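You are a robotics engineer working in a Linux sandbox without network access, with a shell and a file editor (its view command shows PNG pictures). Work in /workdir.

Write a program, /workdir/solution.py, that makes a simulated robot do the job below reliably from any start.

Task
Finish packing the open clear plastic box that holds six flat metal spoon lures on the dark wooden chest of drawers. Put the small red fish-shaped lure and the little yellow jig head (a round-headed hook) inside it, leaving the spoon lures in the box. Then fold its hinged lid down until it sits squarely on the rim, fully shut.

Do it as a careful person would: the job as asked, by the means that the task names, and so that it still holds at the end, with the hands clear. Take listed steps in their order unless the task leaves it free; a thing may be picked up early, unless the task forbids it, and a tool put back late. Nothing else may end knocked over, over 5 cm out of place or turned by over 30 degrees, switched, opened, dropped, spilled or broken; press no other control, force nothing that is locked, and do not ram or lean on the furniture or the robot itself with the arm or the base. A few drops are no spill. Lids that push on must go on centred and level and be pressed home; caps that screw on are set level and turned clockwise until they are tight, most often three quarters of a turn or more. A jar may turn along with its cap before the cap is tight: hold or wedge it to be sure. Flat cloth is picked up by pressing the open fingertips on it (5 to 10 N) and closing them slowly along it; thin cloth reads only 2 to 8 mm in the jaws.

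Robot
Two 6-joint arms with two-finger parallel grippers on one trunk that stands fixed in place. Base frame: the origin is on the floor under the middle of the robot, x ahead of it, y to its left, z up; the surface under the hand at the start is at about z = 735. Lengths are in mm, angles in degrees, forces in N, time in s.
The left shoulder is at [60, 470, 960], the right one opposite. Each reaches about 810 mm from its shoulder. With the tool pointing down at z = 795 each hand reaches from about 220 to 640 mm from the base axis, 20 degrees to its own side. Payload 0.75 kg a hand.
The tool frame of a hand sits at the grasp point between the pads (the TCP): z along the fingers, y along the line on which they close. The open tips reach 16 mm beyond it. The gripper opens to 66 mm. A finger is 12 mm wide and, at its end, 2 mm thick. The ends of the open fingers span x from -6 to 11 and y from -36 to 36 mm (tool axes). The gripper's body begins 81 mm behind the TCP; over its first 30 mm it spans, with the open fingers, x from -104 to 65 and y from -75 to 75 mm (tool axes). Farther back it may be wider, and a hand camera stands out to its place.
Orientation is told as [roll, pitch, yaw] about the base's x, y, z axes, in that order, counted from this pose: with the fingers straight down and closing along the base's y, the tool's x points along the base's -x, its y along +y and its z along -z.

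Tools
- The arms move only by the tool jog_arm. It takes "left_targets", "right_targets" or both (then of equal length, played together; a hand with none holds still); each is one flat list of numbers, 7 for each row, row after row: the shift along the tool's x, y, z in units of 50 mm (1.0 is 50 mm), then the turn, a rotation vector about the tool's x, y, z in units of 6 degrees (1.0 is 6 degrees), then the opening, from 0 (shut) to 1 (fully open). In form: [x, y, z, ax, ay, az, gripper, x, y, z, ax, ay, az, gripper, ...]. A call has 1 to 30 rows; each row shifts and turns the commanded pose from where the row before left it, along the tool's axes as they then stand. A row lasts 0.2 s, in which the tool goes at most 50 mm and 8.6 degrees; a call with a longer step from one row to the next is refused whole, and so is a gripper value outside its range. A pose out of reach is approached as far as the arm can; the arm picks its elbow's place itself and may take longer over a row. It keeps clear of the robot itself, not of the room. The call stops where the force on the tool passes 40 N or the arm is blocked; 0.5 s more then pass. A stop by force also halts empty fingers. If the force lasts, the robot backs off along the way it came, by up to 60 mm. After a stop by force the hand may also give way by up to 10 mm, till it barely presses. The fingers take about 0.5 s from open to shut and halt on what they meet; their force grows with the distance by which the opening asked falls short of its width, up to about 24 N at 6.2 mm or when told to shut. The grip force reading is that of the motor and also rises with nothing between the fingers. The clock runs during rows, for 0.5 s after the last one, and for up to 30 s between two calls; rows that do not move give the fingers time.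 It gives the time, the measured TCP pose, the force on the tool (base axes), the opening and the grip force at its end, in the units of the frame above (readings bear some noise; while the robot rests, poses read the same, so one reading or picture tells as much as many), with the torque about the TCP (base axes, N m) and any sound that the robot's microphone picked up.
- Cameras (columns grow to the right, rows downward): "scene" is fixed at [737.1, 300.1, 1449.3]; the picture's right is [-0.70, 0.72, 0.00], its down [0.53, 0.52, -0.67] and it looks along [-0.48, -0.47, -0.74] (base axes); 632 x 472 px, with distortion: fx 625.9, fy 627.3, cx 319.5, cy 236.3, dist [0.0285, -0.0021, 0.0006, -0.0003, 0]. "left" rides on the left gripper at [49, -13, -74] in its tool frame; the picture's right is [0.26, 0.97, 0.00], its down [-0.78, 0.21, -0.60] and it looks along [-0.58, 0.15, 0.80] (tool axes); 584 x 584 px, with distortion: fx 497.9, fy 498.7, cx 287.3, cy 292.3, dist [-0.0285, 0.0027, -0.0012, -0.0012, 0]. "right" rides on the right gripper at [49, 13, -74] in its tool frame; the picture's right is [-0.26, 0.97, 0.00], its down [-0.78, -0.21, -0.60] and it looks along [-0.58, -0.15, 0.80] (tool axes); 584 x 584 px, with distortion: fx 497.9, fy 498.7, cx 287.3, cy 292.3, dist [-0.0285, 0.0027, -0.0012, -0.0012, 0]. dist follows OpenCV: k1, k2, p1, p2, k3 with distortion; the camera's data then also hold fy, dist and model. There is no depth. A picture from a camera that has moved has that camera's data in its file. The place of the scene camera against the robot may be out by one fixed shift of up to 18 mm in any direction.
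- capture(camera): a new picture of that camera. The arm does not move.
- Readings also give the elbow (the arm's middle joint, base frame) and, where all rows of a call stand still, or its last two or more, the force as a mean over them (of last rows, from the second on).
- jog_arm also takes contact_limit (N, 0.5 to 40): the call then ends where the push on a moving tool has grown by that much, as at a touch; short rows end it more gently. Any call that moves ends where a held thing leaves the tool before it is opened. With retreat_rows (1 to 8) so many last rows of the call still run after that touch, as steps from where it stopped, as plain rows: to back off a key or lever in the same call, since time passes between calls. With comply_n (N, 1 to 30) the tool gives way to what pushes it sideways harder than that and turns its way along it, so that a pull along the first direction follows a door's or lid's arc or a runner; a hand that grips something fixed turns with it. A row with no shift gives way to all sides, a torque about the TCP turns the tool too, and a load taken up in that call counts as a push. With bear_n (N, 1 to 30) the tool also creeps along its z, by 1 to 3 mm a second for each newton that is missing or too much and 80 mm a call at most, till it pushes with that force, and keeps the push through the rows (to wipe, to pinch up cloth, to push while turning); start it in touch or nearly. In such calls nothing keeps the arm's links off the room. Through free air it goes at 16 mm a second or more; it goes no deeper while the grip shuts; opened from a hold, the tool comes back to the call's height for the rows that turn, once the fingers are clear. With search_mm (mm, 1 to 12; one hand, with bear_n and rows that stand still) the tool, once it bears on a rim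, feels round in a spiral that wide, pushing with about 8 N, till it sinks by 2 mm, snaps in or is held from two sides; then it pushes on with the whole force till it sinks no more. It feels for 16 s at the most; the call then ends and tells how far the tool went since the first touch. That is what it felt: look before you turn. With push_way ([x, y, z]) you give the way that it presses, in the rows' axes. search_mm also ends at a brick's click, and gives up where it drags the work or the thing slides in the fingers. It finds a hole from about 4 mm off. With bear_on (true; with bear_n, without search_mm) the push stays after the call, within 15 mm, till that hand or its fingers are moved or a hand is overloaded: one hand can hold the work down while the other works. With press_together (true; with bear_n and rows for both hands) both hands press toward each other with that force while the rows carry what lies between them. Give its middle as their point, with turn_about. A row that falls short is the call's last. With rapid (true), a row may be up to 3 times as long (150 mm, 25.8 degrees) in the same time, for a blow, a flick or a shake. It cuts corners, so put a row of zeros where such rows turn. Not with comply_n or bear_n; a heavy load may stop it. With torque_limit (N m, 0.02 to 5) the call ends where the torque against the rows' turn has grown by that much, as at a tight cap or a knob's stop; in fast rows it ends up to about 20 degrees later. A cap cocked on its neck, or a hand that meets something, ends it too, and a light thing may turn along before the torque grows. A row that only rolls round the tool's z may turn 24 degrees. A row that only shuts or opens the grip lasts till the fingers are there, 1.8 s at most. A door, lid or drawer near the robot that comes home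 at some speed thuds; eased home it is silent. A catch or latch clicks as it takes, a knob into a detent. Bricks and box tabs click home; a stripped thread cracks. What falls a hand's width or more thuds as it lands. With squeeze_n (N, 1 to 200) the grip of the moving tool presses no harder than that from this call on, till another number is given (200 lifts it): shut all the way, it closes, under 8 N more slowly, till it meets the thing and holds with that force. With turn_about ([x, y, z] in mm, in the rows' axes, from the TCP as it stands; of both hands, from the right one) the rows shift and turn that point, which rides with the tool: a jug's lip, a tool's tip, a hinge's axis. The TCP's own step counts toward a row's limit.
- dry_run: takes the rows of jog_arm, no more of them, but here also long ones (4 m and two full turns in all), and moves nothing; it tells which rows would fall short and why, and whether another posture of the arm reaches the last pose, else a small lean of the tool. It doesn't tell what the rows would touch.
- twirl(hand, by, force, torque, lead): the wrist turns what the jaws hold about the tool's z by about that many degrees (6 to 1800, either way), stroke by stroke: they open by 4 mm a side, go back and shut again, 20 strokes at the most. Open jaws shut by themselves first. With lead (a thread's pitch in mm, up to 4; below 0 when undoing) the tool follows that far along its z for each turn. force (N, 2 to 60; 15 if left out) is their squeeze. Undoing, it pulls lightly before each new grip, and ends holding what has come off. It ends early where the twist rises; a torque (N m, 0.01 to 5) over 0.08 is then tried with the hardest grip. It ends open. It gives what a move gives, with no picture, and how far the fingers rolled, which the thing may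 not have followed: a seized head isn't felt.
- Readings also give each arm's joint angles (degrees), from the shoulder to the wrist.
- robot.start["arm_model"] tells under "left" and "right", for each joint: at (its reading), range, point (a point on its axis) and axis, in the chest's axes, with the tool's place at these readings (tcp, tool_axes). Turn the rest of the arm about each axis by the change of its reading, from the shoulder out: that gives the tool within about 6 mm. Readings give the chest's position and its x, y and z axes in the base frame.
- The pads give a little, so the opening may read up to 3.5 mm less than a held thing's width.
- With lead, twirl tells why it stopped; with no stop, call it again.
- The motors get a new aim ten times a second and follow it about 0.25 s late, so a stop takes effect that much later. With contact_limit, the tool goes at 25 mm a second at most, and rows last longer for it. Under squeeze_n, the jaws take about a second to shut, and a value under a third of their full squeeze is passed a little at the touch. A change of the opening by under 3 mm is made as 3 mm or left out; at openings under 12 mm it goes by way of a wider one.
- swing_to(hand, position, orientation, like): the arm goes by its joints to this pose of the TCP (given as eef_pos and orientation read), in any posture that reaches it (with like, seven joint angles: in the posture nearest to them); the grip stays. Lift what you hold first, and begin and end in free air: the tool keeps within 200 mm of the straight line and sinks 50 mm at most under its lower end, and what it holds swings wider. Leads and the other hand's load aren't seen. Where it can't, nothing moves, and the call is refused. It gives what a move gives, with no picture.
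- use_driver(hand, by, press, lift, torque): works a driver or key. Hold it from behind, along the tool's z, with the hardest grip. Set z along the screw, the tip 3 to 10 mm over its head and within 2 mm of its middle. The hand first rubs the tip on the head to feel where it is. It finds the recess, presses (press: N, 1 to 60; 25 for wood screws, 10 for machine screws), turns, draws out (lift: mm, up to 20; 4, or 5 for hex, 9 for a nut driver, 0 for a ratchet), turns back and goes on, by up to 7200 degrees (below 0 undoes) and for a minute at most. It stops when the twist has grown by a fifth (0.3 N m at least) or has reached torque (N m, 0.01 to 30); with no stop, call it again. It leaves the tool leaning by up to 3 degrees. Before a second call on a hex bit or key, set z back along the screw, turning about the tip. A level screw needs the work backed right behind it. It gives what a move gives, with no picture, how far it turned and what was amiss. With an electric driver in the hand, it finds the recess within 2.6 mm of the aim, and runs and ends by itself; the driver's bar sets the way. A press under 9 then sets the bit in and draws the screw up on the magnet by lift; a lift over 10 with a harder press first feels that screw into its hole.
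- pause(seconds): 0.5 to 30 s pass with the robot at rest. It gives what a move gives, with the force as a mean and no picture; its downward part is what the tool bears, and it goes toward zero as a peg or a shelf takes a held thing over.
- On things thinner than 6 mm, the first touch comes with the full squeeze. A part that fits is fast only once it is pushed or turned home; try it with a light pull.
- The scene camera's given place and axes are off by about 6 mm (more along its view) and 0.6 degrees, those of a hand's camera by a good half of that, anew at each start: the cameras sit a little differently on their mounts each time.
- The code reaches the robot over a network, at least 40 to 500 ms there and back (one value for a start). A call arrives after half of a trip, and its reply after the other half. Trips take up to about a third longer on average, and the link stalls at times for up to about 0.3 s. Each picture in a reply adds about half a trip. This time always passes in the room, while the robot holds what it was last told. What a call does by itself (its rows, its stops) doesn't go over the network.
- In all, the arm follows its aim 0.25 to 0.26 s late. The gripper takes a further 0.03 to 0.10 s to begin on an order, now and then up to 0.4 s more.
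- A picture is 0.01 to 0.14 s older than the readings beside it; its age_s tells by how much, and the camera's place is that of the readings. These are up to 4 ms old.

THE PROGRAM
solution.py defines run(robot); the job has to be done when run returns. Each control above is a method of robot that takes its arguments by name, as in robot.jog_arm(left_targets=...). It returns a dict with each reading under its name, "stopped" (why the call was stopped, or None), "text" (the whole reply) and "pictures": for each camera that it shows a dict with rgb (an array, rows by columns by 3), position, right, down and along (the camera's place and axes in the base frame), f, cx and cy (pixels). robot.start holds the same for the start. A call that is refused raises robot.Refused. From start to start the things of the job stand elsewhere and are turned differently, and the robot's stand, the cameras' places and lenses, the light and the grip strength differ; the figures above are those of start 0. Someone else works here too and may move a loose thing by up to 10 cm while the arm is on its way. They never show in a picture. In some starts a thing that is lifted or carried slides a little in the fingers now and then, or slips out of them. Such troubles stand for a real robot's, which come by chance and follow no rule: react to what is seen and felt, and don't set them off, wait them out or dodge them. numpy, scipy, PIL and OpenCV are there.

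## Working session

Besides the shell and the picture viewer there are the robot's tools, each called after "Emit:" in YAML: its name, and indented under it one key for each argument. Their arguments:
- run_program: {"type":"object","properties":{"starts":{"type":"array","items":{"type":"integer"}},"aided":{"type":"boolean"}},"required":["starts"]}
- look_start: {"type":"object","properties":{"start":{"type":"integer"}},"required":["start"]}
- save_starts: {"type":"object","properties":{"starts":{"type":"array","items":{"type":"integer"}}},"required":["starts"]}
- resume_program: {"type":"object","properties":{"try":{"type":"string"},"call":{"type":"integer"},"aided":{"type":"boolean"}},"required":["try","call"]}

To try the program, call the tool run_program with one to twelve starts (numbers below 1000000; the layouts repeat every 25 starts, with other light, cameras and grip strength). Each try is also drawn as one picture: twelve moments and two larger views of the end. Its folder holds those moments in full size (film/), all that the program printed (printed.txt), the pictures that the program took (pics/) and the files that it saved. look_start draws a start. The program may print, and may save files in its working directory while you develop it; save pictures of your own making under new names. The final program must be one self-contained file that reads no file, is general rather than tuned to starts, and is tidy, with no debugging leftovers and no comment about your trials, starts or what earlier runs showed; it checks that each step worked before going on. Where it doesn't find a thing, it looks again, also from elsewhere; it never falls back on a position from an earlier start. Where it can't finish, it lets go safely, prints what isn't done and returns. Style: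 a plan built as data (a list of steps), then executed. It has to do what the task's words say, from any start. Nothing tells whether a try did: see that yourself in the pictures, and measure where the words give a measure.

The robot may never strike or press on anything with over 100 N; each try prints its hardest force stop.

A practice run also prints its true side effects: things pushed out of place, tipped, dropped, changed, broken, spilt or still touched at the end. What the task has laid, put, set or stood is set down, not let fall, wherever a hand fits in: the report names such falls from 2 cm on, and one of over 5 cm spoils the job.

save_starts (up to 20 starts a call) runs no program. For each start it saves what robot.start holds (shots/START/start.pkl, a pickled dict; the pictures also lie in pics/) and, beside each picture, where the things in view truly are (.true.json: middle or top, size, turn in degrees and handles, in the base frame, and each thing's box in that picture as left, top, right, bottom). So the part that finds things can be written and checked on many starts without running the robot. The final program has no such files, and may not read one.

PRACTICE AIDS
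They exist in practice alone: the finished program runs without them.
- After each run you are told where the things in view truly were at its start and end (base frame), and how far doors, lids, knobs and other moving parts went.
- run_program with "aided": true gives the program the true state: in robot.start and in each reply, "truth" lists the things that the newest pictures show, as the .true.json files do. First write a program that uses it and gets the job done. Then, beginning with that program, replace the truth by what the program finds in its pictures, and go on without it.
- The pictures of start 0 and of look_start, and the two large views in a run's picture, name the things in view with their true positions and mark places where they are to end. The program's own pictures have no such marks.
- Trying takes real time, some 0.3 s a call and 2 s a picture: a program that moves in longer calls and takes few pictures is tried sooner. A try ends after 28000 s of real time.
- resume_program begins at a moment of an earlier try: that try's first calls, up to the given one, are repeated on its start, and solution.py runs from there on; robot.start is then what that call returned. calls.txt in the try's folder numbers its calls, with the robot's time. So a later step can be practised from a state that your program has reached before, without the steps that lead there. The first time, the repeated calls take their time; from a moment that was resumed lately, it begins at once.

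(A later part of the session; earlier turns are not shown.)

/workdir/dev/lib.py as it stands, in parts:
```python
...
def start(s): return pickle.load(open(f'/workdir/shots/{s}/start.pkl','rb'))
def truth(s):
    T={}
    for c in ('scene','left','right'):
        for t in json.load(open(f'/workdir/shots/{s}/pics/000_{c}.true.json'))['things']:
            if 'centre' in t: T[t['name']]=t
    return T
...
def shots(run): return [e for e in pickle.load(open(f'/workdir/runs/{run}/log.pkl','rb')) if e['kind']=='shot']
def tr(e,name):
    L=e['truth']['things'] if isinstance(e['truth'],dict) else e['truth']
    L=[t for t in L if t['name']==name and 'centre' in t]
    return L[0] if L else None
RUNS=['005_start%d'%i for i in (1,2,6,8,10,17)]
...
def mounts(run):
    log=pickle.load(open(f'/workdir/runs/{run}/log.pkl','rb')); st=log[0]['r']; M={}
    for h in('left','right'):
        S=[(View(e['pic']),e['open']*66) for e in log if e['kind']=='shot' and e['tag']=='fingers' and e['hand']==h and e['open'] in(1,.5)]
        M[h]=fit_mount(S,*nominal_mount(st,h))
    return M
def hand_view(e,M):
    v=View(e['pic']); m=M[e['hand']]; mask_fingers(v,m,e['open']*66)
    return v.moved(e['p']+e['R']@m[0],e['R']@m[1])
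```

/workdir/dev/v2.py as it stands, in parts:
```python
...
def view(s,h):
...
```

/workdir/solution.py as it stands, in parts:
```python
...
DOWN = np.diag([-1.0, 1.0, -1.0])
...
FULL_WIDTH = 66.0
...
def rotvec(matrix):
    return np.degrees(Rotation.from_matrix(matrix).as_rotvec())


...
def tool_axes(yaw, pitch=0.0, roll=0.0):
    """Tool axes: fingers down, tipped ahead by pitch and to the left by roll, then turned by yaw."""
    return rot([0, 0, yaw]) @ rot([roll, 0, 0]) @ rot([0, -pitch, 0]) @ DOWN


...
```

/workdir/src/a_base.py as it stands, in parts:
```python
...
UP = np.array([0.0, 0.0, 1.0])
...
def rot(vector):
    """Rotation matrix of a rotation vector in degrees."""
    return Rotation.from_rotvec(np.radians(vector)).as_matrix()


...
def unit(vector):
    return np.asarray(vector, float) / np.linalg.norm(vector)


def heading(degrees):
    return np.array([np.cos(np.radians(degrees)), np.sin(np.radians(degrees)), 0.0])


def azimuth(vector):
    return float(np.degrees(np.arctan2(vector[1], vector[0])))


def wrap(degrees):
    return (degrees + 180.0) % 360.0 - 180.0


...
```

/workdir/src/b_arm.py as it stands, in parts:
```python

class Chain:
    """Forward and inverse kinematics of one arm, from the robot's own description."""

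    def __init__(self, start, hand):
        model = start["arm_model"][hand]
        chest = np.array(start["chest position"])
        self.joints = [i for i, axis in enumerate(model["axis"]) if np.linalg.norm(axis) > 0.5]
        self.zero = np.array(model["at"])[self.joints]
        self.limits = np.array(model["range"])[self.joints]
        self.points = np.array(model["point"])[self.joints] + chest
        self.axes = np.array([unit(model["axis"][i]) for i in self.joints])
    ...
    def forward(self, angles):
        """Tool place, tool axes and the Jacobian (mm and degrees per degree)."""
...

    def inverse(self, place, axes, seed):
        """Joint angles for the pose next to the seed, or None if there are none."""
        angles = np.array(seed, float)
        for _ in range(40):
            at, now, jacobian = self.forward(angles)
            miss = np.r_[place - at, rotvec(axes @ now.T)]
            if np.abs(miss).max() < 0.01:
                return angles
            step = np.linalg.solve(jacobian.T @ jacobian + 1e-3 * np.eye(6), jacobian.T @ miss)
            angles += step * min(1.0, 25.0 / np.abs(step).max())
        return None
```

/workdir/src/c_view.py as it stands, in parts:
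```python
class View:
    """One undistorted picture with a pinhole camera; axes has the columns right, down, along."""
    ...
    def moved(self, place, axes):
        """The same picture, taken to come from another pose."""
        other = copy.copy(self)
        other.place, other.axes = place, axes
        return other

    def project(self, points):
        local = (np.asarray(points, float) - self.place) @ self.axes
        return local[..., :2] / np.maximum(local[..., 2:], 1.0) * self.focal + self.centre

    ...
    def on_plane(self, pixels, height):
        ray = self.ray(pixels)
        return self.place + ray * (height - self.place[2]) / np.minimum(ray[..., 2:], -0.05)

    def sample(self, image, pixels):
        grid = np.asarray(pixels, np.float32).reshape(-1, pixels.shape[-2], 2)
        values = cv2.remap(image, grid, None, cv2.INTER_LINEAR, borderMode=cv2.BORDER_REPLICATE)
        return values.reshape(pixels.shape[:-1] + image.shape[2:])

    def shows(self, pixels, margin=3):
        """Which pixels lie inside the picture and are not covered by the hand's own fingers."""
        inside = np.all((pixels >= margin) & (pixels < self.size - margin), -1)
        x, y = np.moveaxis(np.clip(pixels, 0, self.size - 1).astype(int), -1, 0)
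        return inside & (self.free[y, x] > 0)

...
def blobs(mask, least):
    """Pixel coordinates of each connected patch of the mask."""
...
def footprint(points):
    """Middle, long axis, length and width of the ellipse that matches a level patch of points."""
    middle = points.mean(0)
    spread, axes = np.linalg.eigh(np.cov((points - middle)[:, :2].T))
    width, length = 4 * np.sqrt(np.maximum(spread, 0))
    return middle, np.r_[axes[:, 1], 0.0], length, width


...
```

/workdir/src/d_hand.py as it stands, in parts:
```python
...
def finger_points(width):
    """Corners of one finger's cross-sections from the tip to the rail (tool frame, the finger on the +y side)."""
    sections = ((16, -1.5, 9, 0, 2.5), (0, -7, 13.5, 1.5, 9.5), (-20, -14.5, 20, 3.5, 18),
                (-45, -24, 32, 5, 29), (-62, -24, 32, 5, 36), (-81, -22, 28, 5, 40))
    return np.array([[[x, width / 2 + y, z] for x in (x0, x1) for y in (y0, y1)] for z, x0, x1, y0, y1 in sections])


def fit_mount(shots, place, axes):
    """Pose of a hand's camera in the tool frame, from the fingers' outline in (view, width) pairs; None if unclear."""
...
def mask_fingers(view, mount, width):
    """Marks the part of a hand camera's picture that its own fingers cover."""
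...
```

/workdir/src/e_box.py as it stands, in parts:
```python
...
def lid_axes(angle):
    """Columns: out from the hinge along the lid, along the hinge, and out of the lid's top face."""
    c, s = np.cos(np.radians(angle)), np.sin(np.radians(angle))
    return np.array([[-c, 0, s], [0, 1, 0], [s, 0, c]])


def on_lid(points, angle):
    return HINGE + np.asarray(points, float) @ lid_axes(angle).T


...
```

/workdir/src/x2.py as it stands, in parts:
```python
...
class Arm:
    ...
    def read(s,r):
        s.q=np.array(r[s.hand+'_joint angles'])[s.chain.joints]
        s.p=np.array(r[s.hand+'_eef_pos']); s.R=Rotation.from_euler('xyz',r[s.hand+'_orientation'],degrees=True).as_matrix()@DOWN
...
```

View /workdir/view/a.jpg

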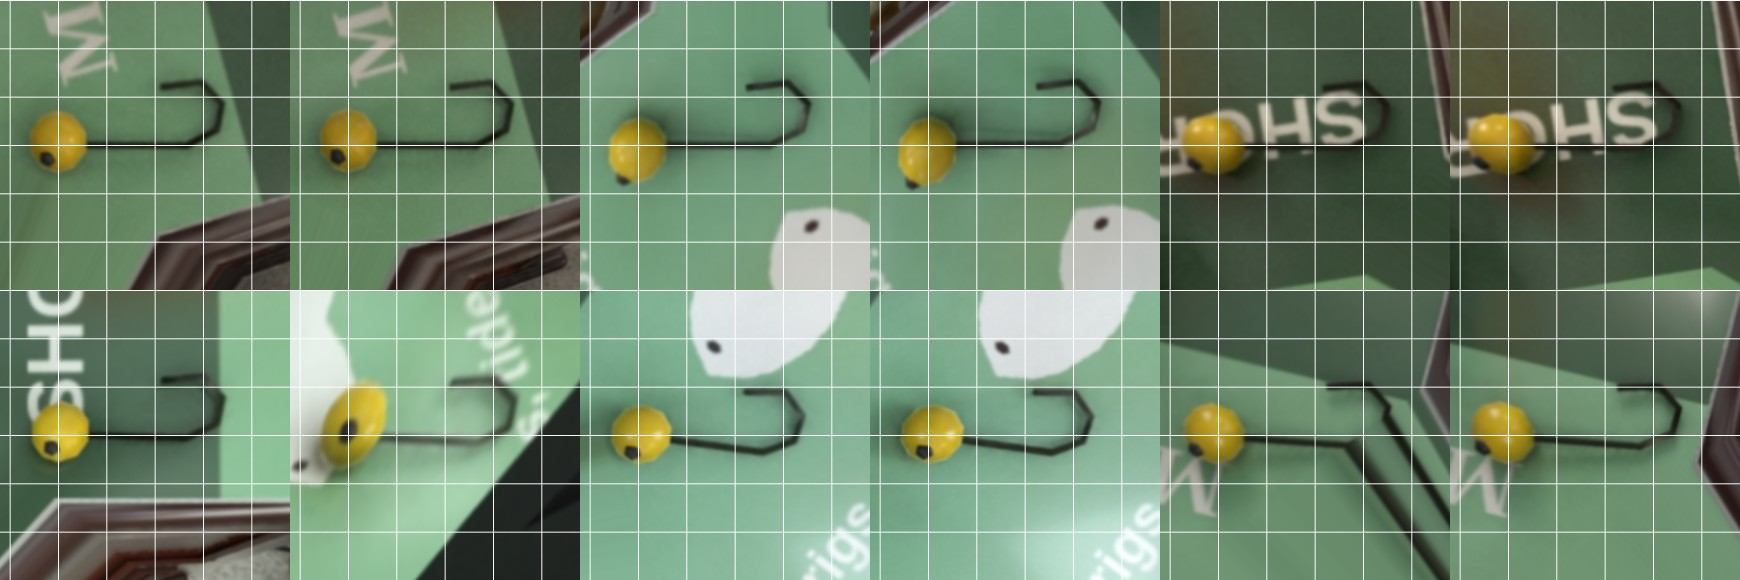

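```bash
cd /workdir; cat > src/f_lure.py <<'E'


def red_signal(view):
    r, g, b = cv2.split(view.rgb)
    return (r - g) * (np.abs(b - g) < 0.45 * (r - g))


def yellow_signal(view):
    r, g, b = cv2.split(view.rgb)
    return np.minimum(r, g) - b - np.maximum(g - r, 0) - 2 * np.maximum(r - 1.5 * g, 0)


class Lure:
    """A lure's shape. Its frame has the origin where it is gripped and x toward the hook."""

    def __init__(self, name, signal, profile, trim, slant, wire=()):
        around = np.radians(np.arange(0, 360, 15))
        self.name, self.signal, self.slant = name, signal, slant
        self.body = np.vstack([np.c_[np.full(len(around), x), r * np.cos(around), r * np.sin(around)]
                               for x, r in profile])
        self.radius, self.length = self.body[:, 2].max(), np.ptp(self.body[:, 0])
        self.wire = np.array(wire, float)
        self.hull = np.vstack([self.body[::6], trim])


# slant: how far the jaws may be off square to the lure's axis; trim: the ends of lip and hook.
CRANKBAIT = Lure("red lure", red_signal, [(-22, 2), (-17.3, 6.3), (-3.2, 9.2), (12, 8.2), (32.8, 3.3), (38, 1.3)],
                 trim=[(-37, -7, -5), (-37, 7, -5), (51, -5, 0), (51, 5, 0)], slant=12)
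JIG = Lure("jig head", yellow_signal, [(-5.75 * np.cos(a), 5.75 * np.sin(a)) for a in np.linspace(0, np.pi, 13)],
           trim=[(17, 0, -1), (30, -13, -2), (30, 13, -2), (35, 0, -2)], slant=36,
           wire=[(8, 0, -1), (27, 0, -2), (33, 3.3, -2), (34, 9, -2), (29.5, 13, -2), (21, 12, -2)])
COMPASS = np.array([heading(a)[:2] for a in range(0, 360, 10)]).T


def fit_body(view, lure, pixels, height, doubt):
    """Place and heading of a lure whose outline matches a patch of pixels; None if the patch has another shape."""
    extents = pixels @ COMPASS
    ends = pixels[extents.argmax(0)]
    extents = extents.max(0) + 0.3
    seen = np.all([view.shows(ends + step, 1) for step in 2 * COMPASS.T[::9]], 0)
    if seen.mean() < 0.55:
        return None
    middle, axis, _, _ = footprint(view.on_plane(pixels, height))
    pixel_mm = np.linalg.norm(middle - view.place) / view.focal[0]

    def misses(x):
        outline = view.project(x[:3] + lure.body @ rot([0, 0, x[3]]).T)
        return ((outline @ COMPASS).max(0) - extents)[seen]

    headings = [0.0] if len(lure.wire) else [azimuth(axis), azimuth(-axis)]
    fit = min((least_squares(lambda x: np.r_[misses(x) / 3, (x[2] - height) / doubt, (x[3] - yaw) / 60],
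                             np.r_[middle, yaw], loss="soft_l1") for yaw in headings), key=lambda fit: fit.cost)
    miss = np.percentile(np.abs(misses(fit.x)), 80) * pixel_mm / (0.07 * lure.radius + 0.9 * pixel_mm)
    miss = np.hypot(miss, (fit.x[2] - height) / (4 * doubt + 5))
    return dict(place=fit.x[:3], yaw=fit.x[3], miss=miss, whole=seen.all()) if miss < 3 else None


def find_hook(view, wire, place):
    """Heading of the thin dark hook that leaves a jig's ball, and how plainly it shows (0 to 1)."""
    grey, best = np.log(view.rgb[:, :, 1] + 15), (0.0, 0.0)
    yaws = np.arange(0, 360, 2.0)
    turns = Rotation.from_euler("z", yaws[:, None], degrees=True).as_matrix()
    for side in (1, -1):
        points, normals = [], []
        for a, b in zip(wire * [1, side, 1], wire[1:] * [1, side, 1]):
            points.append(np.linspace(a, b, int(np.linalg.norm(b - a) / 1.2), endpoint=False))
            normals.append(np.tile(np.cross(UP, unit(b - a)), (len(points[-1]), 1)))
        line = np.vstack(points) + np.arange(-3, 3.1, 0.75)[:, None, None] * np.vstack(normals)
        pixels = view.project(place + np.einsum("tij,knj->ktni", turns, line))
        profile = view.sample(grey, pixels)
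        ridge = (np.minimum(profile[:-6], profile[6:]) - profile[3:-3]).max(0)
        score = (np.clip(ridge / 0.25, -0.3, 1) * view.shows(pixels[4])).mean(1)
        best = max(best, (score.max(), yaws[score.argmax()]))
    return best[1], best[0]


def find_lure(view, lure, height, doubt):
    """Everything in the picture that has the lure's colour, shape and size at about that height, best first."""
    signal, found, tried = lure.signal(view) * view.free, [], np.zeros(view.free.shape, bool)
    for level in (85, 60, 42):
        for pixels in blobs(signal > level, 10):
            x, y = pixels.astype(int).T
            _, _, length, width = footprint(view.on_plane(pixels, height))
            if tried[y, x].any() or not (0.45 < length / lure.length < 1.9 and 1 < width / lure.radius < 4):
                continue
            edge = 0.45 * np.percentile(signal[y, x], 60)
            labels = cv2.connectedComponents((signal > edge).astype(np.uint8), connectivity=4)[1]
            patch = labels == np.bincount(labels[y, x], labels[y, x] > 0).argmax()
            tried |= patch
            sight = fit_body(view, lure, np.argwhere(patch)[:, ::-1].astype(float), height, doubt)
            if sight:
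                sight["plain"] = 1.0
                sight['level']=edge/0.45
                if len(lure.wire):
                    sight["yaw"], sight["plain"] = find_hook(view, lure.wire, sight["place"])
                found.append(sight)
    return sorted(found, key=lambda sight: sight["miss"] - sight["plain"])
E
cat > dev/u3.py <<'E'
exec(open('/workdir/dev/lib.py').read())
import time
def show(F,t): 
    return ' '.join('[d%s y%d m%.2f p%.2f L%d%s]'%(np.round(f['place']-t['centre']).astype(int),round(wrap(f['yaw']-t['yaw'])),f['miss'],f['plain'],f['level'],'' if f['whole'] else ' cut') for f in F)
if sys.argv[1]=='runs':
  for run in RUNS:
    M=mounts(run); T=truth(int(run.split('start')[1]))
    for e in shots(run):
        if e['tag']=='fingers' or e['cam']=='scene': continue
        v=hand_view(e,M)
        for L,name,h in ((CRANKBAIT,'red crankbait',744),(JIG,'yellow jig head',745)):
            F=find_lure(v,L,h,4); t=tr(e,name) or T[name]
            if F and (L is JIG or e['tag']!='red'): print(run[9:],e['tag'],int(e['p'][2]-744),name[:3],show(F,t))
else:
  for s in range(40):
    st=start(s); T=truth(s); out=''
    for c in ('scene',):
        v=View(st['pictures'][c])
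        for L,name,h in ((CRANKBAIT,'red crankbait',744),(JIG,'yellow jig head',745)):
            out+=' |'+show(find_lure(v,L,h,8),T[name])
    print(s,out)
E
python dev/u3.py runs; python dev/u3.py starts
```

```text
1 box 257 yel [d[ 9 12  2] y-1 m0.37 p1.00 L109]
1 box 241 yel [d[11 12  2] y-1 m0.40 p1.00 L119]
1 box 236 yel [d[ 8 13  1] y-125 m0.36 p0.27 L103]
1 box 188 yel [d[ 7 14  2] y-1 m0.30 p1.00 L113]
1 box 146 yel [d[ 5 16  3] y-1 m0.32 p0.56 L115]
1 box 260 yel [d[10 12  2] y-1 m0.37 p1.00 L112]
1 jig 229 yel [d[ 9 11  2] y-1 m0.38 p1.00 L106] [d[123  74   2] y-161 m1.14 p0.04 L59 cut]
1 jig 76 yel [d[ 2 20  2] y-1 m0.29 p1.00 L105]
1 jig 46 yel [d[ 0 21  2] y-1 m0.17 p1.00 L97]
1 box 236 red [d[-18   5 -12] y2 m0.75 p1.00 L86]
1 box 236 yel [d[-3 23  0] y1 m0.42 p0.93 L86]
1 box 216 yel [d[-6 24  0] y125 m0.45 p0.27 L96 cut]
1 box 154 yel [d[ 3 24  0] y1 m0.35 p0.50 L83]
1 box 116 yel [d[ 7 22 -1] y3 m0.45 p0.64 L76]
2 jig 228 yel [d[-11 -18   1] y-1 m0.15 p1.00 L110]
2 jig 136 yel [d[ -9 -17   1] y-3 m0.19 p0.67 L110]
2 jig 75 yel [d[ -8 -18   0] y-1 m0.21 p1.00 L105]
2 jig 47 yel [d[ -7 -19   0] y-1 m0.17 p0.99 L103]
2 red 235 yel [d[ 77 597   2] y-163 m1.94 p0.23 L71 cut]
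2 box 235 red [d[-5 15 -6] y-2 m0.62 p1.00 L95]
6 box 257 yel [d[  9 -10   1] y-2 m0.33 p0.86 L96]
6 box 238 yel [d[ 7 -7  1] y0 m0.28 p0.92 L100]
6 box 236 red [d[-15 -17  -4] y1 m0.44 p1.00 L127]
6 box 256 yel [d[  9 -10   1] y-2 m0.34 p0.83 L105]
6 jig 227 yel [d[ 5 -1  1] y0 m0.35 p0.93 L111]
6 jig 134 yel [d[11 -4  1] y-2 m0.27 p0.63 L108]
6 jig 76 yel [d[15 -4  0] y0 m0.21 p1.00 L105]
6 jig 47 yel [d[17 -4  0] y-2 m0.39 p0.99 L105]
6 red 237 yel [d[439 178   0] y-170 m1.25 p0.06 L54]
6 box 236 red [d[-11  -5   0] y0 m0.26 p1.00 L123]
6 box 236 red [d[-11  -5   0] y0 m0.22 p1.00 L117]
8 box 238 yel [d[-11   3   2] y-2 m0.35 p0.94 L123]
8 box 234 yel [d[-7 -4  1] y-166 m0.32 p0.26 L118 cut]
8 jig 230 yel [d[-13   8   1] y0 m0.32 p0.97 L133]
8 jig 77 yel [d[-6  9  2] y-2 m0.22 p0.96 L131]
8 jig 47 yel [d[ 2  7 -1] y-5 m0.25 p1.00 L119]
8 box 238 red [d[ 18 -22   1] y-1 m0.23 p1.00 L114]
10 jig 230 yel [d[-19  12   1] y-8 m0.30 p1.00 L124]
10 jig 77 yel [d[-13  11   0] y-8 m0.21 p0.96 L116]
10 jig 48 yel [d[-12  10   0] y-8 m0.24 p0.96 L113]
10 box 235 red [d[ -5 -22   0] y2 m0.20 p1.00 L108 cut]
17 box 257 yel [d[-1 27  1] y-4 m0.45 p0.99 L112]
17 box 238 yel [d[ 2 23  1] y-4 m0.31 p0.96 L103]
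17 box 238 yel [d[-6 28  1] y-4 m0.35 p0.91 L105]
17 box 184 yel [d[ 0 22  0] y-6 m0.34 p0.99 L118]
17 box 147 yel [d[ 2 20  0] y-6 m0.37 p0.60 L108]
17 box 258 yel [d[-2 27  1] y-2 m0.44 p1.00 L104]
17 jig 228 yel [d[ 8 24  2] y-4 m0.27 p0.98 L112]
17 jig 76 yel [d[10 13  1] y-2 m0.25 p0.79 L110]
17 jig 47 yel [d[10 11  1] y-6 m0.28 p1.00 L110]
17 box 239 yel [d[ 0 17  1] y-8 m0.42 p0.33 L123]
17 box 219 yel [d[ 8 17  1] y-16 m0.26 p0.08 L141]
17 box 153 yel [d[ 7 18  1] y-8 m0.36 p1.00 L114 cut]
17 box 116 yel [d[13 15 -3] y-10 m0.58 p0.99 L103]
0  |[d[-1 -5 -1] y1 m0.31 p1.00 L80] [d[-162 -604    1] y-86 m1.16 p1.00 L97] |[d[14  3  0] y2 m0.80 p0.39 L85]
1  |[d[-7 11  0] y-1 m0.30 p1.00 L127] |[d[ 2 25  1] y1 m0.47 p0.57 L121]
2  |[d[-6  2  0] y0 m0.42 p1.00 L133] |[d[ -4 -24   1] y-1 m0.39 p0.48 L118]
3  |[d[-5 38 -1] y0 m0.29 p1.00 L107] |[d[ 7 44  2] y25 m0.55 p0.07 L102]
4  |[d[-25  17  -8] y9 m1.72 p1.00 L106] |[d[-2 -1  1] y-2 m0.30 p0.52 L112]
5  |[d[-23   4  -1] y-2 m0.36 p1.00 L117] |[d[ -7 -19   1] y-2 m0.33 p0.17 L119]
6  |[d[-10 -13  -1] y0 m0.40 p1.00 L110] |[d[11 -7  1] y-6 m0.41 p0.19 L113]
7  |[d[11 -5  0] y0 m0.22 p1.00 L101] [d[ -412 -1116     0] y47 m0.80 p1.00 L102] [d[ -294 -1119    -1] y-103 m0.83 p1.00 L110] [d[ 1019 -1785     1] y86 m1.08 p1.00 L49] |[d[5 8 0] y8 m0.77 p0.03 L69]
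8  |[d[ 26 -16   0] y0 m0.40 p1.00 L116] [d[ -895 -1121     0] y125 m0.76 p1.00 L108] [d[  452 -1818     0] y119 m1.21 p1.00 L47 cut] |[d[16 16  2] y-160 m1.35 p0.10 L78]
9  |[d[ -63 -758    0] y73 m0.58 p1.00 L119 cut] [d[ -3 -16  -4] y-1 m0.82 p1.00 L128] [d[-264 -686   -8] y73 m2.97 p1.00 L67] |[d[-28 -20   1] y0 m0.35 p0.10 L104]
10  |[d[-12 -11  -1] y1 m0.48 p1.00 L99] |[d[-20   1   1] y0 m0.39 p0.59 L101]
11  |[d[-11   9  -3] y0 m0.46 p1.00 L100] [d[ -327 -1931     0] y-67 m0.66 p1.00 L69] [d[ -628 -1056    -2] y-43 m1.58 p1.00 L50] |[d[-7 -8  0] y-2 m0.56 p0.26 L79]
12  |[d[10  6  0] y1 m0.27 p1.00 L121] [d[ -13 -797    1] y-11 m1.63 p1.00 L104 cut] |[d[9 4 0] y1 m0.73 p0.32 L106]
13  |[d[-14  25   0] y2 m0.34 p1.00 L95] |[d[-5  0  1] y1 m0.46 p0.30 L111]
14  |[d[-4 -6 -3] y1 m0.46 p1.00 L114] [d[ -27 -747    1] y-57 m1.65 p1.00 L111 cut] [d[-184 -665    7] y-26 m2.86 p1.00 L77] |[d[-21 -19   1] y-120 m0.32 p0.12 L117]
15  |[d[1 7 0] y3 m0.31 p1.00 L103] |[d[-3 18  1] y1 m0.18 p0.52 L114] [d[405 152   1] y-179 m0.74 p0.13 L68 cut]
16  |[d[-5  8 -1] y2 m0.46 p1.00 L98] |[d[ 0 23  1] y0 m0.17 p0.06 L100]
17  |[d[ 0 30  1] y1 m0.38 p1.00 L135] |[d[21 27  1] y2 m0.39 p0.39 L117]
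18  |[d[-20  -9   2] y0 m0.45 p1.00 L118] |[d[-30 -31   1] y-102 m0.47 p0.04 L113] [d[402 110   2] y132 m2.55 p0.16 L70]
19  |[d[-13  35 -14] y164 m2.93 p1.00 L118] |[d[-12  -2   0] y2 m0.54 p0.44 L108]
20  |[d[ 9 33  0] y2 m0.37 p1.00 L123] [d[225 629   0] y78 m2.14 p1.00 L47] |[d[-10  12   1] y-2 m0.36 p0.41 L113]
21  |[d[-16  -4  -9] y-6 m1.90 p1.00 L82] |[d[ -8 -24   1] y-1 m0.19 p0.36 L117]
22  |[d[ 6  3 -7] y173 m1.63 p1.00 L119] |[d[15  6  1] y3 m0.28 p0.55 L109]
23  |[d[  2 -22   0] y-1 m0.27 p1.00 L109] [d[ -91 -741    3] y176 m2.49 p1.00 L137] [d[ -82 -966    3] y-5 m2.94 p1.00 L117] |[d[-12 -39   1] y55 m0.24 p0.03 L104] [d[415 132   2] y-145 m2.58 p0.01 L52]
24  |[d[-10 -14  -2] y1 m0.56 p1.00 L107] |[d[6 0 2] y-2 m0.33 p0.23 L103] [d[442 198   1] y146 m0.87 p0.00 L51]
25  |[d[-17   5  -1] y1 m0.28 p1.00 L108] |[d[-2 16  1] y-2 m0.37 p0.16 L96] [d[396 138   2] y-120 m1.81 p0.04 L85]
26  |[d[-9 11 -1] y1 m0.49 p1.00 L101] |[d[ 0 27  1] y-1 m0.27 p0.13 L94]
27  |[d[ 6 -9 -2] y-1 m0.57 p1.00 L127] |[d[ 12 -29   1] y-1 m0.30 p0.61 L124] [d[417 274   1] y-157 m0.95 p0.19 L61 cut]
28  |[d[-20 -12   1] y2 m0.35 p1.00 L109] [d[ -373 -1245     0] y67 m0.60 p1.00 L124] [d[-245 -622   -2] y-105 m1.13 p1.00 L102] |[d[-9 -1  2] y27 m0.55 p0.05 L79] [d[389 164   1] y-101 m0.98 p0.00 L81 cut]
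29  |[d[-17  13  -7] y3 m1.64 p1.00 L103] |[d[  5 -10   1] y-2 m0.32 p0.41 L102]
30  |[d[-9 30  0] y-1 m0.25 p1.00 L114] |[d[8 4 1] y-2 m0.33 p0.36 L112]
31  |[d[-19   1  -1] y1 m0.40 p1.00 L137] [d[267 599   1] y49 m0.79 p1.00 L57] |[d[6 8 1] y2 m0.39 p0.42 L113]
32  |[d[ 2 -3 -3] y-2 m0.64 p1.00 L102] |[d[1 6 1] y2 m0.23 p0.46 L105]
33  |[d[ 2  2 -2] y0 m0.65 p1.00 L111] |[d[-6 24  1] y2 m0.31 p0.59 L115]
34  |[d[ 8  6 -2] y-2 m0.54 p1.00 L98] [d[ -804 -1106     0] y-89 m0.77 p1.00 L80] [d[ 320 -643    1] y130 m1.41 p1.00 L94] |[d[-13   6   0] y78 m0.71 p0.01 L64]
35  |[d[ 21 -17  -1] y0 m0.33 p1.00 L108] [d[-223 -651    2] y180 m1.24 p1.00 L56] [d[  -31 -1069     2] y-132 m2.31 p1.00 L117] |[d[15  4  0] y6 m0.55 p0.08 L77] [d[410 241   2] y144 m1.46 p0.09 L61]
36  |[d[21 17 -3] y-2 m0.63 p1.00 L111] |[d[ 28 -16   1] y6 m0.19 p0.29 L106]
37  |[d[ 3 11  0] y2 m0.48 p1.00 L123] |[d[ 5 13  1] y1 m0.21 p0.46 L128]
38  |[d[ 3 17  0] y1 m0.26 p1.00 L109] |[d[ 2 -4  2] y-1 m0.43 p0.39 L113]
39  |[d[-17  22  -2] y1 m0.91 p1.00 L105] |[d[-29  12   1] y-106 m0.40 p0.16 L64] [d[395 145   2] y18 m2.01 p0.04 L51]
```

```bash
cd /workdir; sed -i "/sight\['level'\]/d" src/f_lure.py; python - <<'E'
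exec(open('/workdir/dev/lib.py').read())
st=start(0)
for h in('left','right'):
    c=Chain(st,h); print(c.limits.tolist()); print(c.points); print(c.axes); print(c.zero)
v=View(st['pictures']['scene'])
for z in (840,860,880,900): print(z,v.project([60,470,z]),v.project([60,-470,z]),v.on_plane(np.array([[185,62],[632,325],[400,190.]]),z).tolist())
print([ (s,np.round(start(s)['chest position']).tolist(),np.round(Chain(start(s),'left').points[1]).tolist()) for s in range(0,40,5)])
print(st.keys()); print(st['text'][:1500])
E
```

```text
[[-175.0, 175.0], [-104.0, 70.0], [2.0, 178.0], [-175.0, 175.0], [-105.0, 126.0], [-175.0, 175.0]]
[[  59.9  470.   912. ]
 [  59.9  470.   960. ]
 [ 181.1  296.8 1181. ]
 [ 294.7  134.6 1209.3]
 [ 351.4   53.5 1223.4]
 [ 350.4   54.9 1118.7]]
[[ 0.    0.   -1.  ]
 [ 0.82  0.57  0.  ]
 [ 0.82  0.57  0.  ]
 [-0.57  0.81 -0.14]
 [ 0.82  0.57 -0.  ]
 [ 0.01 -0.01  1.  ]]
[55.01 32.5  49.38  0.04 99.06 54.89]
[[-175.0, 175.0], [-104.0, 70.0], [2.0, 178.0], [-175.0, 175.0], [-105.0, 126.0], [-175.0, 175.0]]
[[  59.9 -470.   911.9]
 [  59.9 -470.   960. ]
 [ 142.6 -397.7 1245.4]
 [ 292.9 -266.3 1232.6]
 [ 368.  -200.6 1226.1]
 [ 367.2 -201.2 1121.4]]
[[ 0.    0.    1.  ]
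 [-0.66  0.75  0.  ]
 [-0.66  0.75  0.  ]
 [ 0.75  0.66 -0.06]
 [-0.66  0.75  0.  ]
 [-0.01 -0.   -1.  ]]
[41.16  9.83 83.86  0.08 86.84 40.92]
840 [852.13 358.05] [275.77  42.27] [[214.59454192809426, -536.7161354530498, 840.0], [189.58000792353232, 273.96898839061686, 840.0], [202.38984908568932, -62.77842199504687, 840.0]]
860 [863.72 348.41] [275.19  32.21] [[231.74554990682088, -509.24802005987556, 860.0], [207.55210679359527, 274.8267271600041, 860.0], [219.94147064860772, -50.86710008482049, 860.0]]
880 [875.82 338.33] [274.59  21.89] [[248.8965578855475, -481.77990466670155, 880.0], [225.52420566365822, 275.6844659293914, 880.0], [237.49309221152618, -38.955778174594116, 880.0]]
900 [888.47 327.8 ] [273.98  11.29] [[266.0475658642741, -454.31178927352744, 900.0], [243.49630453372117, 276.5422046987787, 900.0], [255.0447137744447, -27.04445626436774, 900.0]]
[(0, [-0.0, 0.0, 960.0], [60.0, 470.0, 960.0]), (5, [-0.0, -0.0, 960.0], [60.0, 470.0, 960.0]), (10, [-0.0, 0.0, 960.0], [60.0, 470.0, 960.0]), (15, [0.0, 0.0, 960.0], [60.0, 470.0, 960.0]), (20, [0.0, -0.0, 960.0], [60.0, 470.0, 960.0]), (25, [0.0, -0.0, 960.0], [60.0, 470.0, 960.0]), (30, [0.0, -0.0, 960.0], [60.0, 470.0, 960.0]), (35, [-0.0, -0.0, 960.0], [60.0, 470.0, 960.0])]
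dict_keys(['stopped', 'text', 'clock', 'left_eef_pos', 'left_orientation', 'left_force', 'left_torque', 'left_width', 'left_grasp_force', 'left_joint angles', 'left_elbow', 'right_eef_pos', 'right_orientation', 'right_force', 'right_torque', 'right_width', 'right_grasp_force', 'right_joint angles', 'right_elbow', 'chest position', 'chest axes', 'pictures', 'arm_model'])
clock: 0.0
left_eef_pos: [349.8, 56.1, 1023.7]
left_orientation: [0.7, 0.5, -0.1]
left_force: [-0.3, -0.5, 0.5]
left_torque: [-0.04, 0.01, 0.0]
left_width: 66.0
left_grasp_force: 0.1
left_joint angles: [55.0, 32.5, 0.0, 49.4, 0.0, 99.1, 54.9]
left_elbow: [180.9, 296.8, 1181.0]
right_eef_pos: [366.5, -201.7, 1026.3]
right_orientation: [-0.3, 0.4, 0.2]
right_force: [-0.3, -0.4, -0.8]
right_torque: [-0.05, -0.02, 0.02]
right_width: 66.0
right_grasp_force: 0.1
right_joint angles: [41.2, 9.8, 0.0, 83.9, 0.1, 86.8, 40.9]
right_elbow: [142.9, -398.0, 1245.0]
chest position: [-0.1, 0.0, 960.0]
chest axes: [[1.0, 0.0, 0.0], [0.0, 1.0, 0.0], [0.0, 0.0, 1.0]]
```

View /workdir/runs/005_start2/film.png

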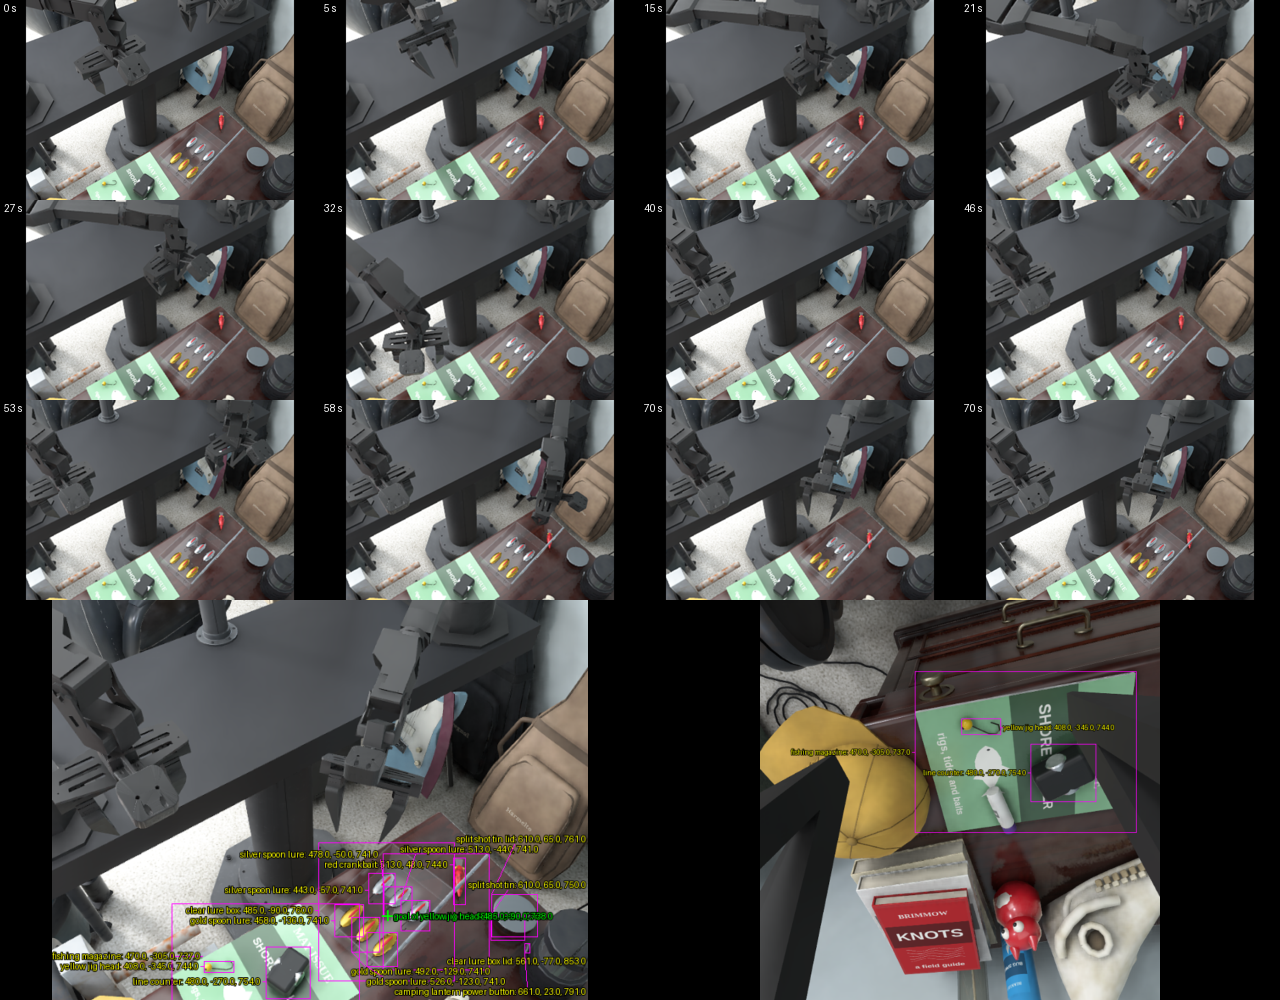

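```bash
cd /workdir; python - <<'E'
s=open('src/b_arm.py').read()
i=s.index('    def inverse(')
s=s[:i]+'''    def inverse(self, place, axes, seed=None):
        """Joint angles for the pose in the arm's usual posture, well inside their ranges; None if there are none."""
        if np.linalg.norm(place - WRIST_LENGTH * axes[:, 2] - self.points[1]) > WRIST_REACH:
            return None
        angles = np.array(self.zero if seed is None else seed, float)
        for _ in range(40):
            at, now, jacobian = self.forward(angles)
            miss = np.r_[place - at, rotvec(axes @ now.T)]
            if np.abs(miss).max() < 0.01:
                angles = wrap(angles)
                inside = np.all(np.abs(angles - self.limits.mean(1)) < np.ptp(self.limits, axis=1) / 2 - 6)
                return angles if inside and angles[4] * np.sign(self.zero[4]) > 18 else None
            step = np.linalg.solve(jacobian.T @ jacobian + 1e-3 * np.eye(6), jacobian.T @ miss)
            if np.linalg.norm(miss[3:]) > 60 and abs(miss[3:] @ now[:, 2]) > 30:
                angles[5] += miss[3:] @ jacobian[3:, 5]
            else:
                angles += step * min(1.0, 25.0 / np.abs(step).max())
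        return None


class Trouble(Exception):
    """A step did not go as planned."""


class Arm:
    """One arm. It moves by joint angles, and learns how far each command must lead its joint to overcome friction.

    Poses are true poses: the readings, corrected by what the hand's camera has shown.
    """

    def __init__(self, robot, hand):
        self.robot, self.hand, self.side = robot, hand, 1 if hand == "left" else -1
        self.chain = Chain(robot.start, hand)
        self.read(robot.start)
        self.command, self.opening = self.angles.copy(), self.width
        self.leads = {1: np.array(FRICTION_LEADS[0]), -1: np.array(FRICTION_LEADS[1])}
        self.twist, self.rise = np.eye(3), 0.0
        camera = View(robot.start["pictures"][hand])
        axes = Rotation.from_euler("xyz", robot.start[hand + "_orientation"], degrees=True).as_matrix() @ DOWN
        self.mount = (camera.place - robot.start[hand + "_eef_pos"]) @ axes, axes.T @ camera.axes

    def read(self, reply):
        self.angles = np.array(reply[self.hand + "_joint angles"])[self.chain.joints]
        self.width = reply[self.hand + "_width"]

    def pose(self, angles=None):
        place, axes, _ = self.chain.forward(self.angles if angles is None else angles)
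        return place + self.rise * UP, axes @ self.twist

    def solve(self, place, axes, seed=None):
        return self.chain.inverse(place - self.rise * UP, axes @ self.twist.T, seed)

    def look(self):
        view = View(self.robot.capture(camera=self.hand)["pictures"][self.hand])
        mask_fingers(view, self.mount, self.width)
        place, axes = self.pose()
        return view.moved(place + axes @ self.mount[0], axes @ self.mount[1])

    def play(self, commands, **options):
        """Sends one row for each set of joint commands, and more where a row would be too long."""
        rows, (place, axes, _) = [], self.chain.forward(self.command)
        for command in commands:
            goal, goal_axes, _ = self.chain.forward(command)
            shift, turn = goal - place, rotvec(axes.T @ goal_axes)
            count = int(max(np.linalg.norm(shift) / 48, np.linalg.norm(turn) / 8.4)) + 1
            for _ in range(count):
                rows.append(np.r_[shift @ axes / count / 50, turn / count / 6, self.opening / FULL_WIDTH])
                axes = axes @ rot(turn / count)
            place, self.command = goal, command
        for first in range(0, len(rows), 30):
            reply = self.robot.jog_arm(**{self.hand + "_targets": np.ravel(rows[first:first + 30]).tolist()}, **options)
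            self.read(reply)
            if reply["stopped"]:
                self.command = self.angles.copy()
                raise Trouble(f"the {self.hand} arm stopped: {reply['stopped']}")

    def travel(self, goals, stride=30.0, learn=True):
        """Goes through joint goals, a stride (mm) to a row and slower at the end."""
        commands, here, lead, ways = [], self.angles, self.command - self.angles, np.zeros(6)
        for number, goal in enumerate(goals, 1):
            moving = np.abs(goal - here) > 0.07
            ways = np.where(moving, np.sign(goal - here), ways)
            lead = np.where(moving, np.where(ways > 0, self.leads[1], self.leads[-1]), lead)
            goal = np.where(moving, goal, here)
            (a, a_axes), (b, b_axes) = self.pose(here), self.pose(goal)
            count = int(max(np.linalg.norm(b - a), 4 * np.linalg.norm(rotvec(a_axes.T @ b_axes))) / stride) + 1
            shares = np.arange(1, count + 1) / count
            if number == len(goals) and np.linalg.norm(b - a) > 8:
                shares = np.r_[shares[:-1], 1 - 0.35 / count, 1 - 0.1 / count, 1]
            commands += [here + (goal - here) * share + lead for share in shares]
            here = goal
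        before = self.angles
        self.play(commands + commands[-1:])
        for way in (1, -1) if learn else ():
            self.leads[way] = np.where(ways == way, self.command - self.angles, self.leads[way])

    def settle(self, goal, tolerance, stride=30.0, tries=4):
        """Goes to a joint goal and corrects until the tool is within the tolerance (mm); gives what is left."""
        for _ in range(tries):
            self.travel([goal], stride)
            miss = np.linalg.norm(self.pose()[0] - self.pose(goal)[0])
            if miss < tolerance:
                break
        return miss

    def set_jaws(self, opening):
        self.opening = opening
        self.play([self.command] * 3)

    def take_over(self):
        """Gives the arm a known command; a stop, or the start, leaves an unknown one. Needs free air."""
        self.command = self.angles + (np.array(FRICTION_LEADS[0]) + FRICTION_LEADS[1]) / 2
        place, axes, _ = self.chain.forward(self.command)
        orientation = Rotation.from_matrix(axes @ DOWN).as_euler("xyz", degrees=True)
        self.read(self.robot.swing_to(hand=self.hand, position=place.tolist(), orientation=orientation.tolist()))
        self.leads = {1: np.array(FRICTION_LEADS[0]), -1: np.array(FRICTION_LEADS[1])}
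'''
s=s.replace('''

class Chain:''','''
WRIST_LENGTH, WRIST_REACH = 200.0, 592.0
# First guess of how far a joint's command runs ahead of it (degrees), going up and going down.
FRICTION_LEADS = ([0.12, 0.6, 0.5, 0.2, 0.2, 0.23], [-0.15, -1.6, -0.45, -0.2, -0.4, -0.23])


class Chain:''',1)
open('src/b_arm.py','w').write(s)
E
cat > src/g_room.py <<'E'


def block_points(x, y, z, spacing=13.0):
    """Points on the faces of a block given by its three spans."""
    grid = np.stack(np.meshgrid(*(np.linspace(a, b, int((b - a) / spacing) + 2) for a, b in (x, y, z))), -1)
    return np.unique(np.vstack([grid.take(end, axis).reshape(-1, 3) for axis in range(3) for end in (0, -1)]), axis=0)


# The gripper behind its fingers (tool frame): rail, long bracket, camera, wrist.
HAND_BODY = np.vstack([block_points((-28, 44), (-75, 75), (-111, -79)), block_points((-120, -30), (-26, 26), (-145, -92)),
                       block_points((40, 68), (-41, 41), (-100, -62)), block_points((-35, 35), (-35, 35), (-235, -111), 20)])


def hand_points(width, load=()):
    """Points of the whole hand with what it holds (tool frame), and the berth that each of them should get."""
    sections = finger_points(width)
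    finger = np.vstack([np.linspace(a, b, 3, endpoint=False).reshape(-1, 3) for a, b in zip(sections, sections[1:])])
    points = np.vstack([finger, finger * [1, -1, 1], HAND_BODY, np.reshape(load, (-1, 3))])
    return points, 6.0 + 0.08 * np.linalg.norm(points, axis=1)


def block_distance(points, low, high):
    beyond = np.maximum(np.subtract(low, points), np.subtract(points, high))
    return np.linalg.norm(np.maximum(beyond, 0), axis=-1) + np.minimum(beyond.max(-1), 0)


class Box:
    """Where the box stands and how far its lid is open."""

    def __init__(self, origin, yaw, angle):
        self.origin, self.yaw, self.angle = np.array(origin, float), yaw, angle

    @property
    def axes(self):
        return rot([0, 0, self.yaw])

    def world(self, points):
        return self.origin + np.asarray(points, float) @ self.axes.T

    def local(self, points):
        return (np.asarray(points, float) - self.origin) @ self.axes

    def distance(self, points, lid=True):
        """How far points are from the walls, the lid, the robot's plate and the unseen space behind the box."""
        local, far = self.local(points), 2000.0
        wall = np.abs(block_distance(local[..., :2], 1.5 - BOX_HALF, BOX_HALF - 1.5)) - 1.5
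        gaps = [np.hypot(np.maximum(wall, 0), np.maximum(local[..., 2] - BOX_HEIGHT, 0)),
                block_distance(local, [175, -far, -far], [far, far, 200]),
                block_distance(points, [-far, -far, -far], [210, far, 845])]
        if lid:
            flat = (local - HINGE) @ lid_axes(self.angle)
            gaps += [block_distance(flat, [0, -BOX_HALF[1], -1.5], [LID_SPAN[1], BOX_HALF[1], 1.5]),
                     block_distance(flat, [0, -TAB_HALF, -1.5], [TAB_END, TAB_HALF, 1.5])]
        return np.min(gaps, 0)

    def room(self, place, axes, hand, lid=True):
        """How much nearer than its berth (below 0) or farther the hand keeps from all that, in mm."""
        points, berth = hand
        return float((self.distance(place + points @ axes.T, lid) - berth).min())
E
cat > src/x3.py <<'E'

import pickle
def thing(truth,name):
    L=truth['things'] if isinstance(truth,dict) else truth
    L=[t for t in L if t['name']==name and 'centre' in t]
    return L[0] if L else None
class Spy:
    def __init__(s,robot): s._r=robot; s.log=[dict(kind='start',r=robot.start)]; s.start=robot.start; s.Refused=robot.Refused; s.tag=''; s.arms={}
    def __getattr__(s,n):
        def f(**k):
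            r=getattr(s._r,n)(**k)
            s.log.append(dict(kind=n,args=k,r=r,tag=s.tag,arms={h:dict(cmd=a.command.copy(),q=a.angles.copy(),width=a.width,mount=a.mount,twist=a.twist,rise=a.rise) for h,a in s.arms.items()})); return r
        return f
def run(robot):
    robot=Spy(robot)
    try: go(robot)
    finally: pickle.dump(robot.log,open('log.pkl','wb'))
def go(robot):
    c=thing(robot.start['truth'],'clear lure box')['centre']
    box=Box([c[0],c[1],735],10,100)
    A={h:Arm(robot,h) for h in('left','right')}; robot.arms=A
    def park(a): a.travel([a.solve(np.array([300,330.*a.side,1030]),tool_axes(0))])
    for a in A.values():
        a.take_over()
        a.travel([a.solve(np.array([300,200.*a.side,1050]),tool_axes(0,50))])
        S=[]
        for w in (33,66):
            a.set_jaws(w); S.append((View(robot.capture(camera=a.hand)['pictures'][a.hand]),w))
        a.mount=fit_mount(S,*a.mount) or a.mount
        park(a)
    H=hand_points(66)
    for a in A.values():
        robot.tag='box'
        for yaw in ([-20,20,-60,-100,-140,-180] if a.side>0 else [10,-30,-80,50,100,150,190]):
            best=None
            for pitch in (0,-10,10,-20,20,30):
              for roll in (0,-10,10,-20,20):
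                for dist in (300,340,380):
                    R=tool_axes(yaw,pitch,roll); p=box.world([10,0,20])-R@(a.mount[0]+dist*a.mount[1]@unit([0,-0.15,1]))
                    if p[2]<735+215 or box.room(p,R,H)<15: continue
                    cost=abs(pitch)+abs(roll)+dist/10
                    if best and cost>=best[0]: continue
                    q=a.solve(p,R)
                    if q is not None: best=cost,q
            if best is None: print('no',a.hand,yaw); continue
            q=best[1]
            if min(box.room(*a.pose(a.angles+(q-a.angles)*k),H) for k in np.linspace(0,1,15))<5: print('blocked',a.hand,yaw); continue
            a.settle(q,1.5); a.look()
        p,R=a.pose(); q=a.solve(p+[0,0,40],R,a.angles)
        if q is not None: a.travel([q])
        park(a)
    a=A['right']; robot.tag='lid'
    a.set_jaws(0)
    def tip(angle,s,t,y=0):
        return box.world(on_lid([s,y,t],angle))
    for lean in (0,10,15,20,25,30):
        R=tool_axes(10,lean*0.85,0) if 0 else rot(lean*np.cross(unit((tip(100,110,30)-a.chain.points[1])*[1,1,0]),UP))@tool_axes(10)
        T=np.array([3.8,0,16])
        if a.solve(tip(100,110,30)+[0,0,60]-R@T,R) is not None: break
    print('lean',lean)
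    at=lambda p: a.solve(p-R@T,R)
    a.travel([at(box.world([-40,0,260])),at(tip(100,110,30)+[0,0,60])]); a.settle(at(tip(100,110,30)),2)
    a.look()
    for lo in (80,60,40,20,10,4,0,-3,-7):
        hi=box.angle; box.angle=lo
        a.travel([at(tip(x,110,1+5*max(x,0)/100)) for x in np.linspace(hi,lo,int((hi-lo)/5)+2)[1:]],stride=10,learn=lo>10)
        r=robot.capture(camera='scene'); t=thing(r['truth'],'clear lure box lid'); b=thing(r['truth'],'clear lure box')
        print(lo,t and t['now'],b and (b['centre'],b['yaw'],b['tilt']),np.round(box.local(a.pose()[0]+a.pose()[1]@T),1),np.round(a.command-a.angles,1),robot.log[-2]['r']['right_force'],[l for l in robot.log[-2]['r']['text'].split('\n') if 'sound' in l])
    p,R=a.pose(); a.travel([a.solve(p+[0,0,50],R)]); a.set_jaws(66); robot.tag='shut'
    for p,R in ((box.world([-110,0,200]),tool_axes(10)),(box.world([-90,0,140]),tool_axes(10,15))):
        a.travel([a.solve(p,R)]); a.look()
    robot.capture(camera='scene')
E
cat src/[a-w]_*.py src/x3.py > solution.py; python - <<'E'
exec(open('/workdir/dev/lib.py').read())
import time
st=start(0); rng=np.random.default_rng(0)
for h in ('left','right'):
    c=Chain(st,h); n=0;bad=0;t0=time.time()
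    for i in range(400):
        q=c.zero+rng.uniform(-1,1,6)*[40,30,30,35,30,0]; q[5]=rng.uniform(-165,165)
        p,R,_=c.forward(q)
        if np.linalg.norm(p-200*R[:,2]-c.points[1])>590 or R[2,2]>-0.6 or q[4]>118 or q[2]<10: continue
        n+=1; s=c.inverse(p,R)
        bad+= s is None or np.abs(s-q).max()>0.1
    print(n,bad,(time.time()-t0)/n)
print(len(hand_points(30)[0]))
E
```

```text
211 0 0.0014379013206156509
356 0 0.0011440026626158297
816
```

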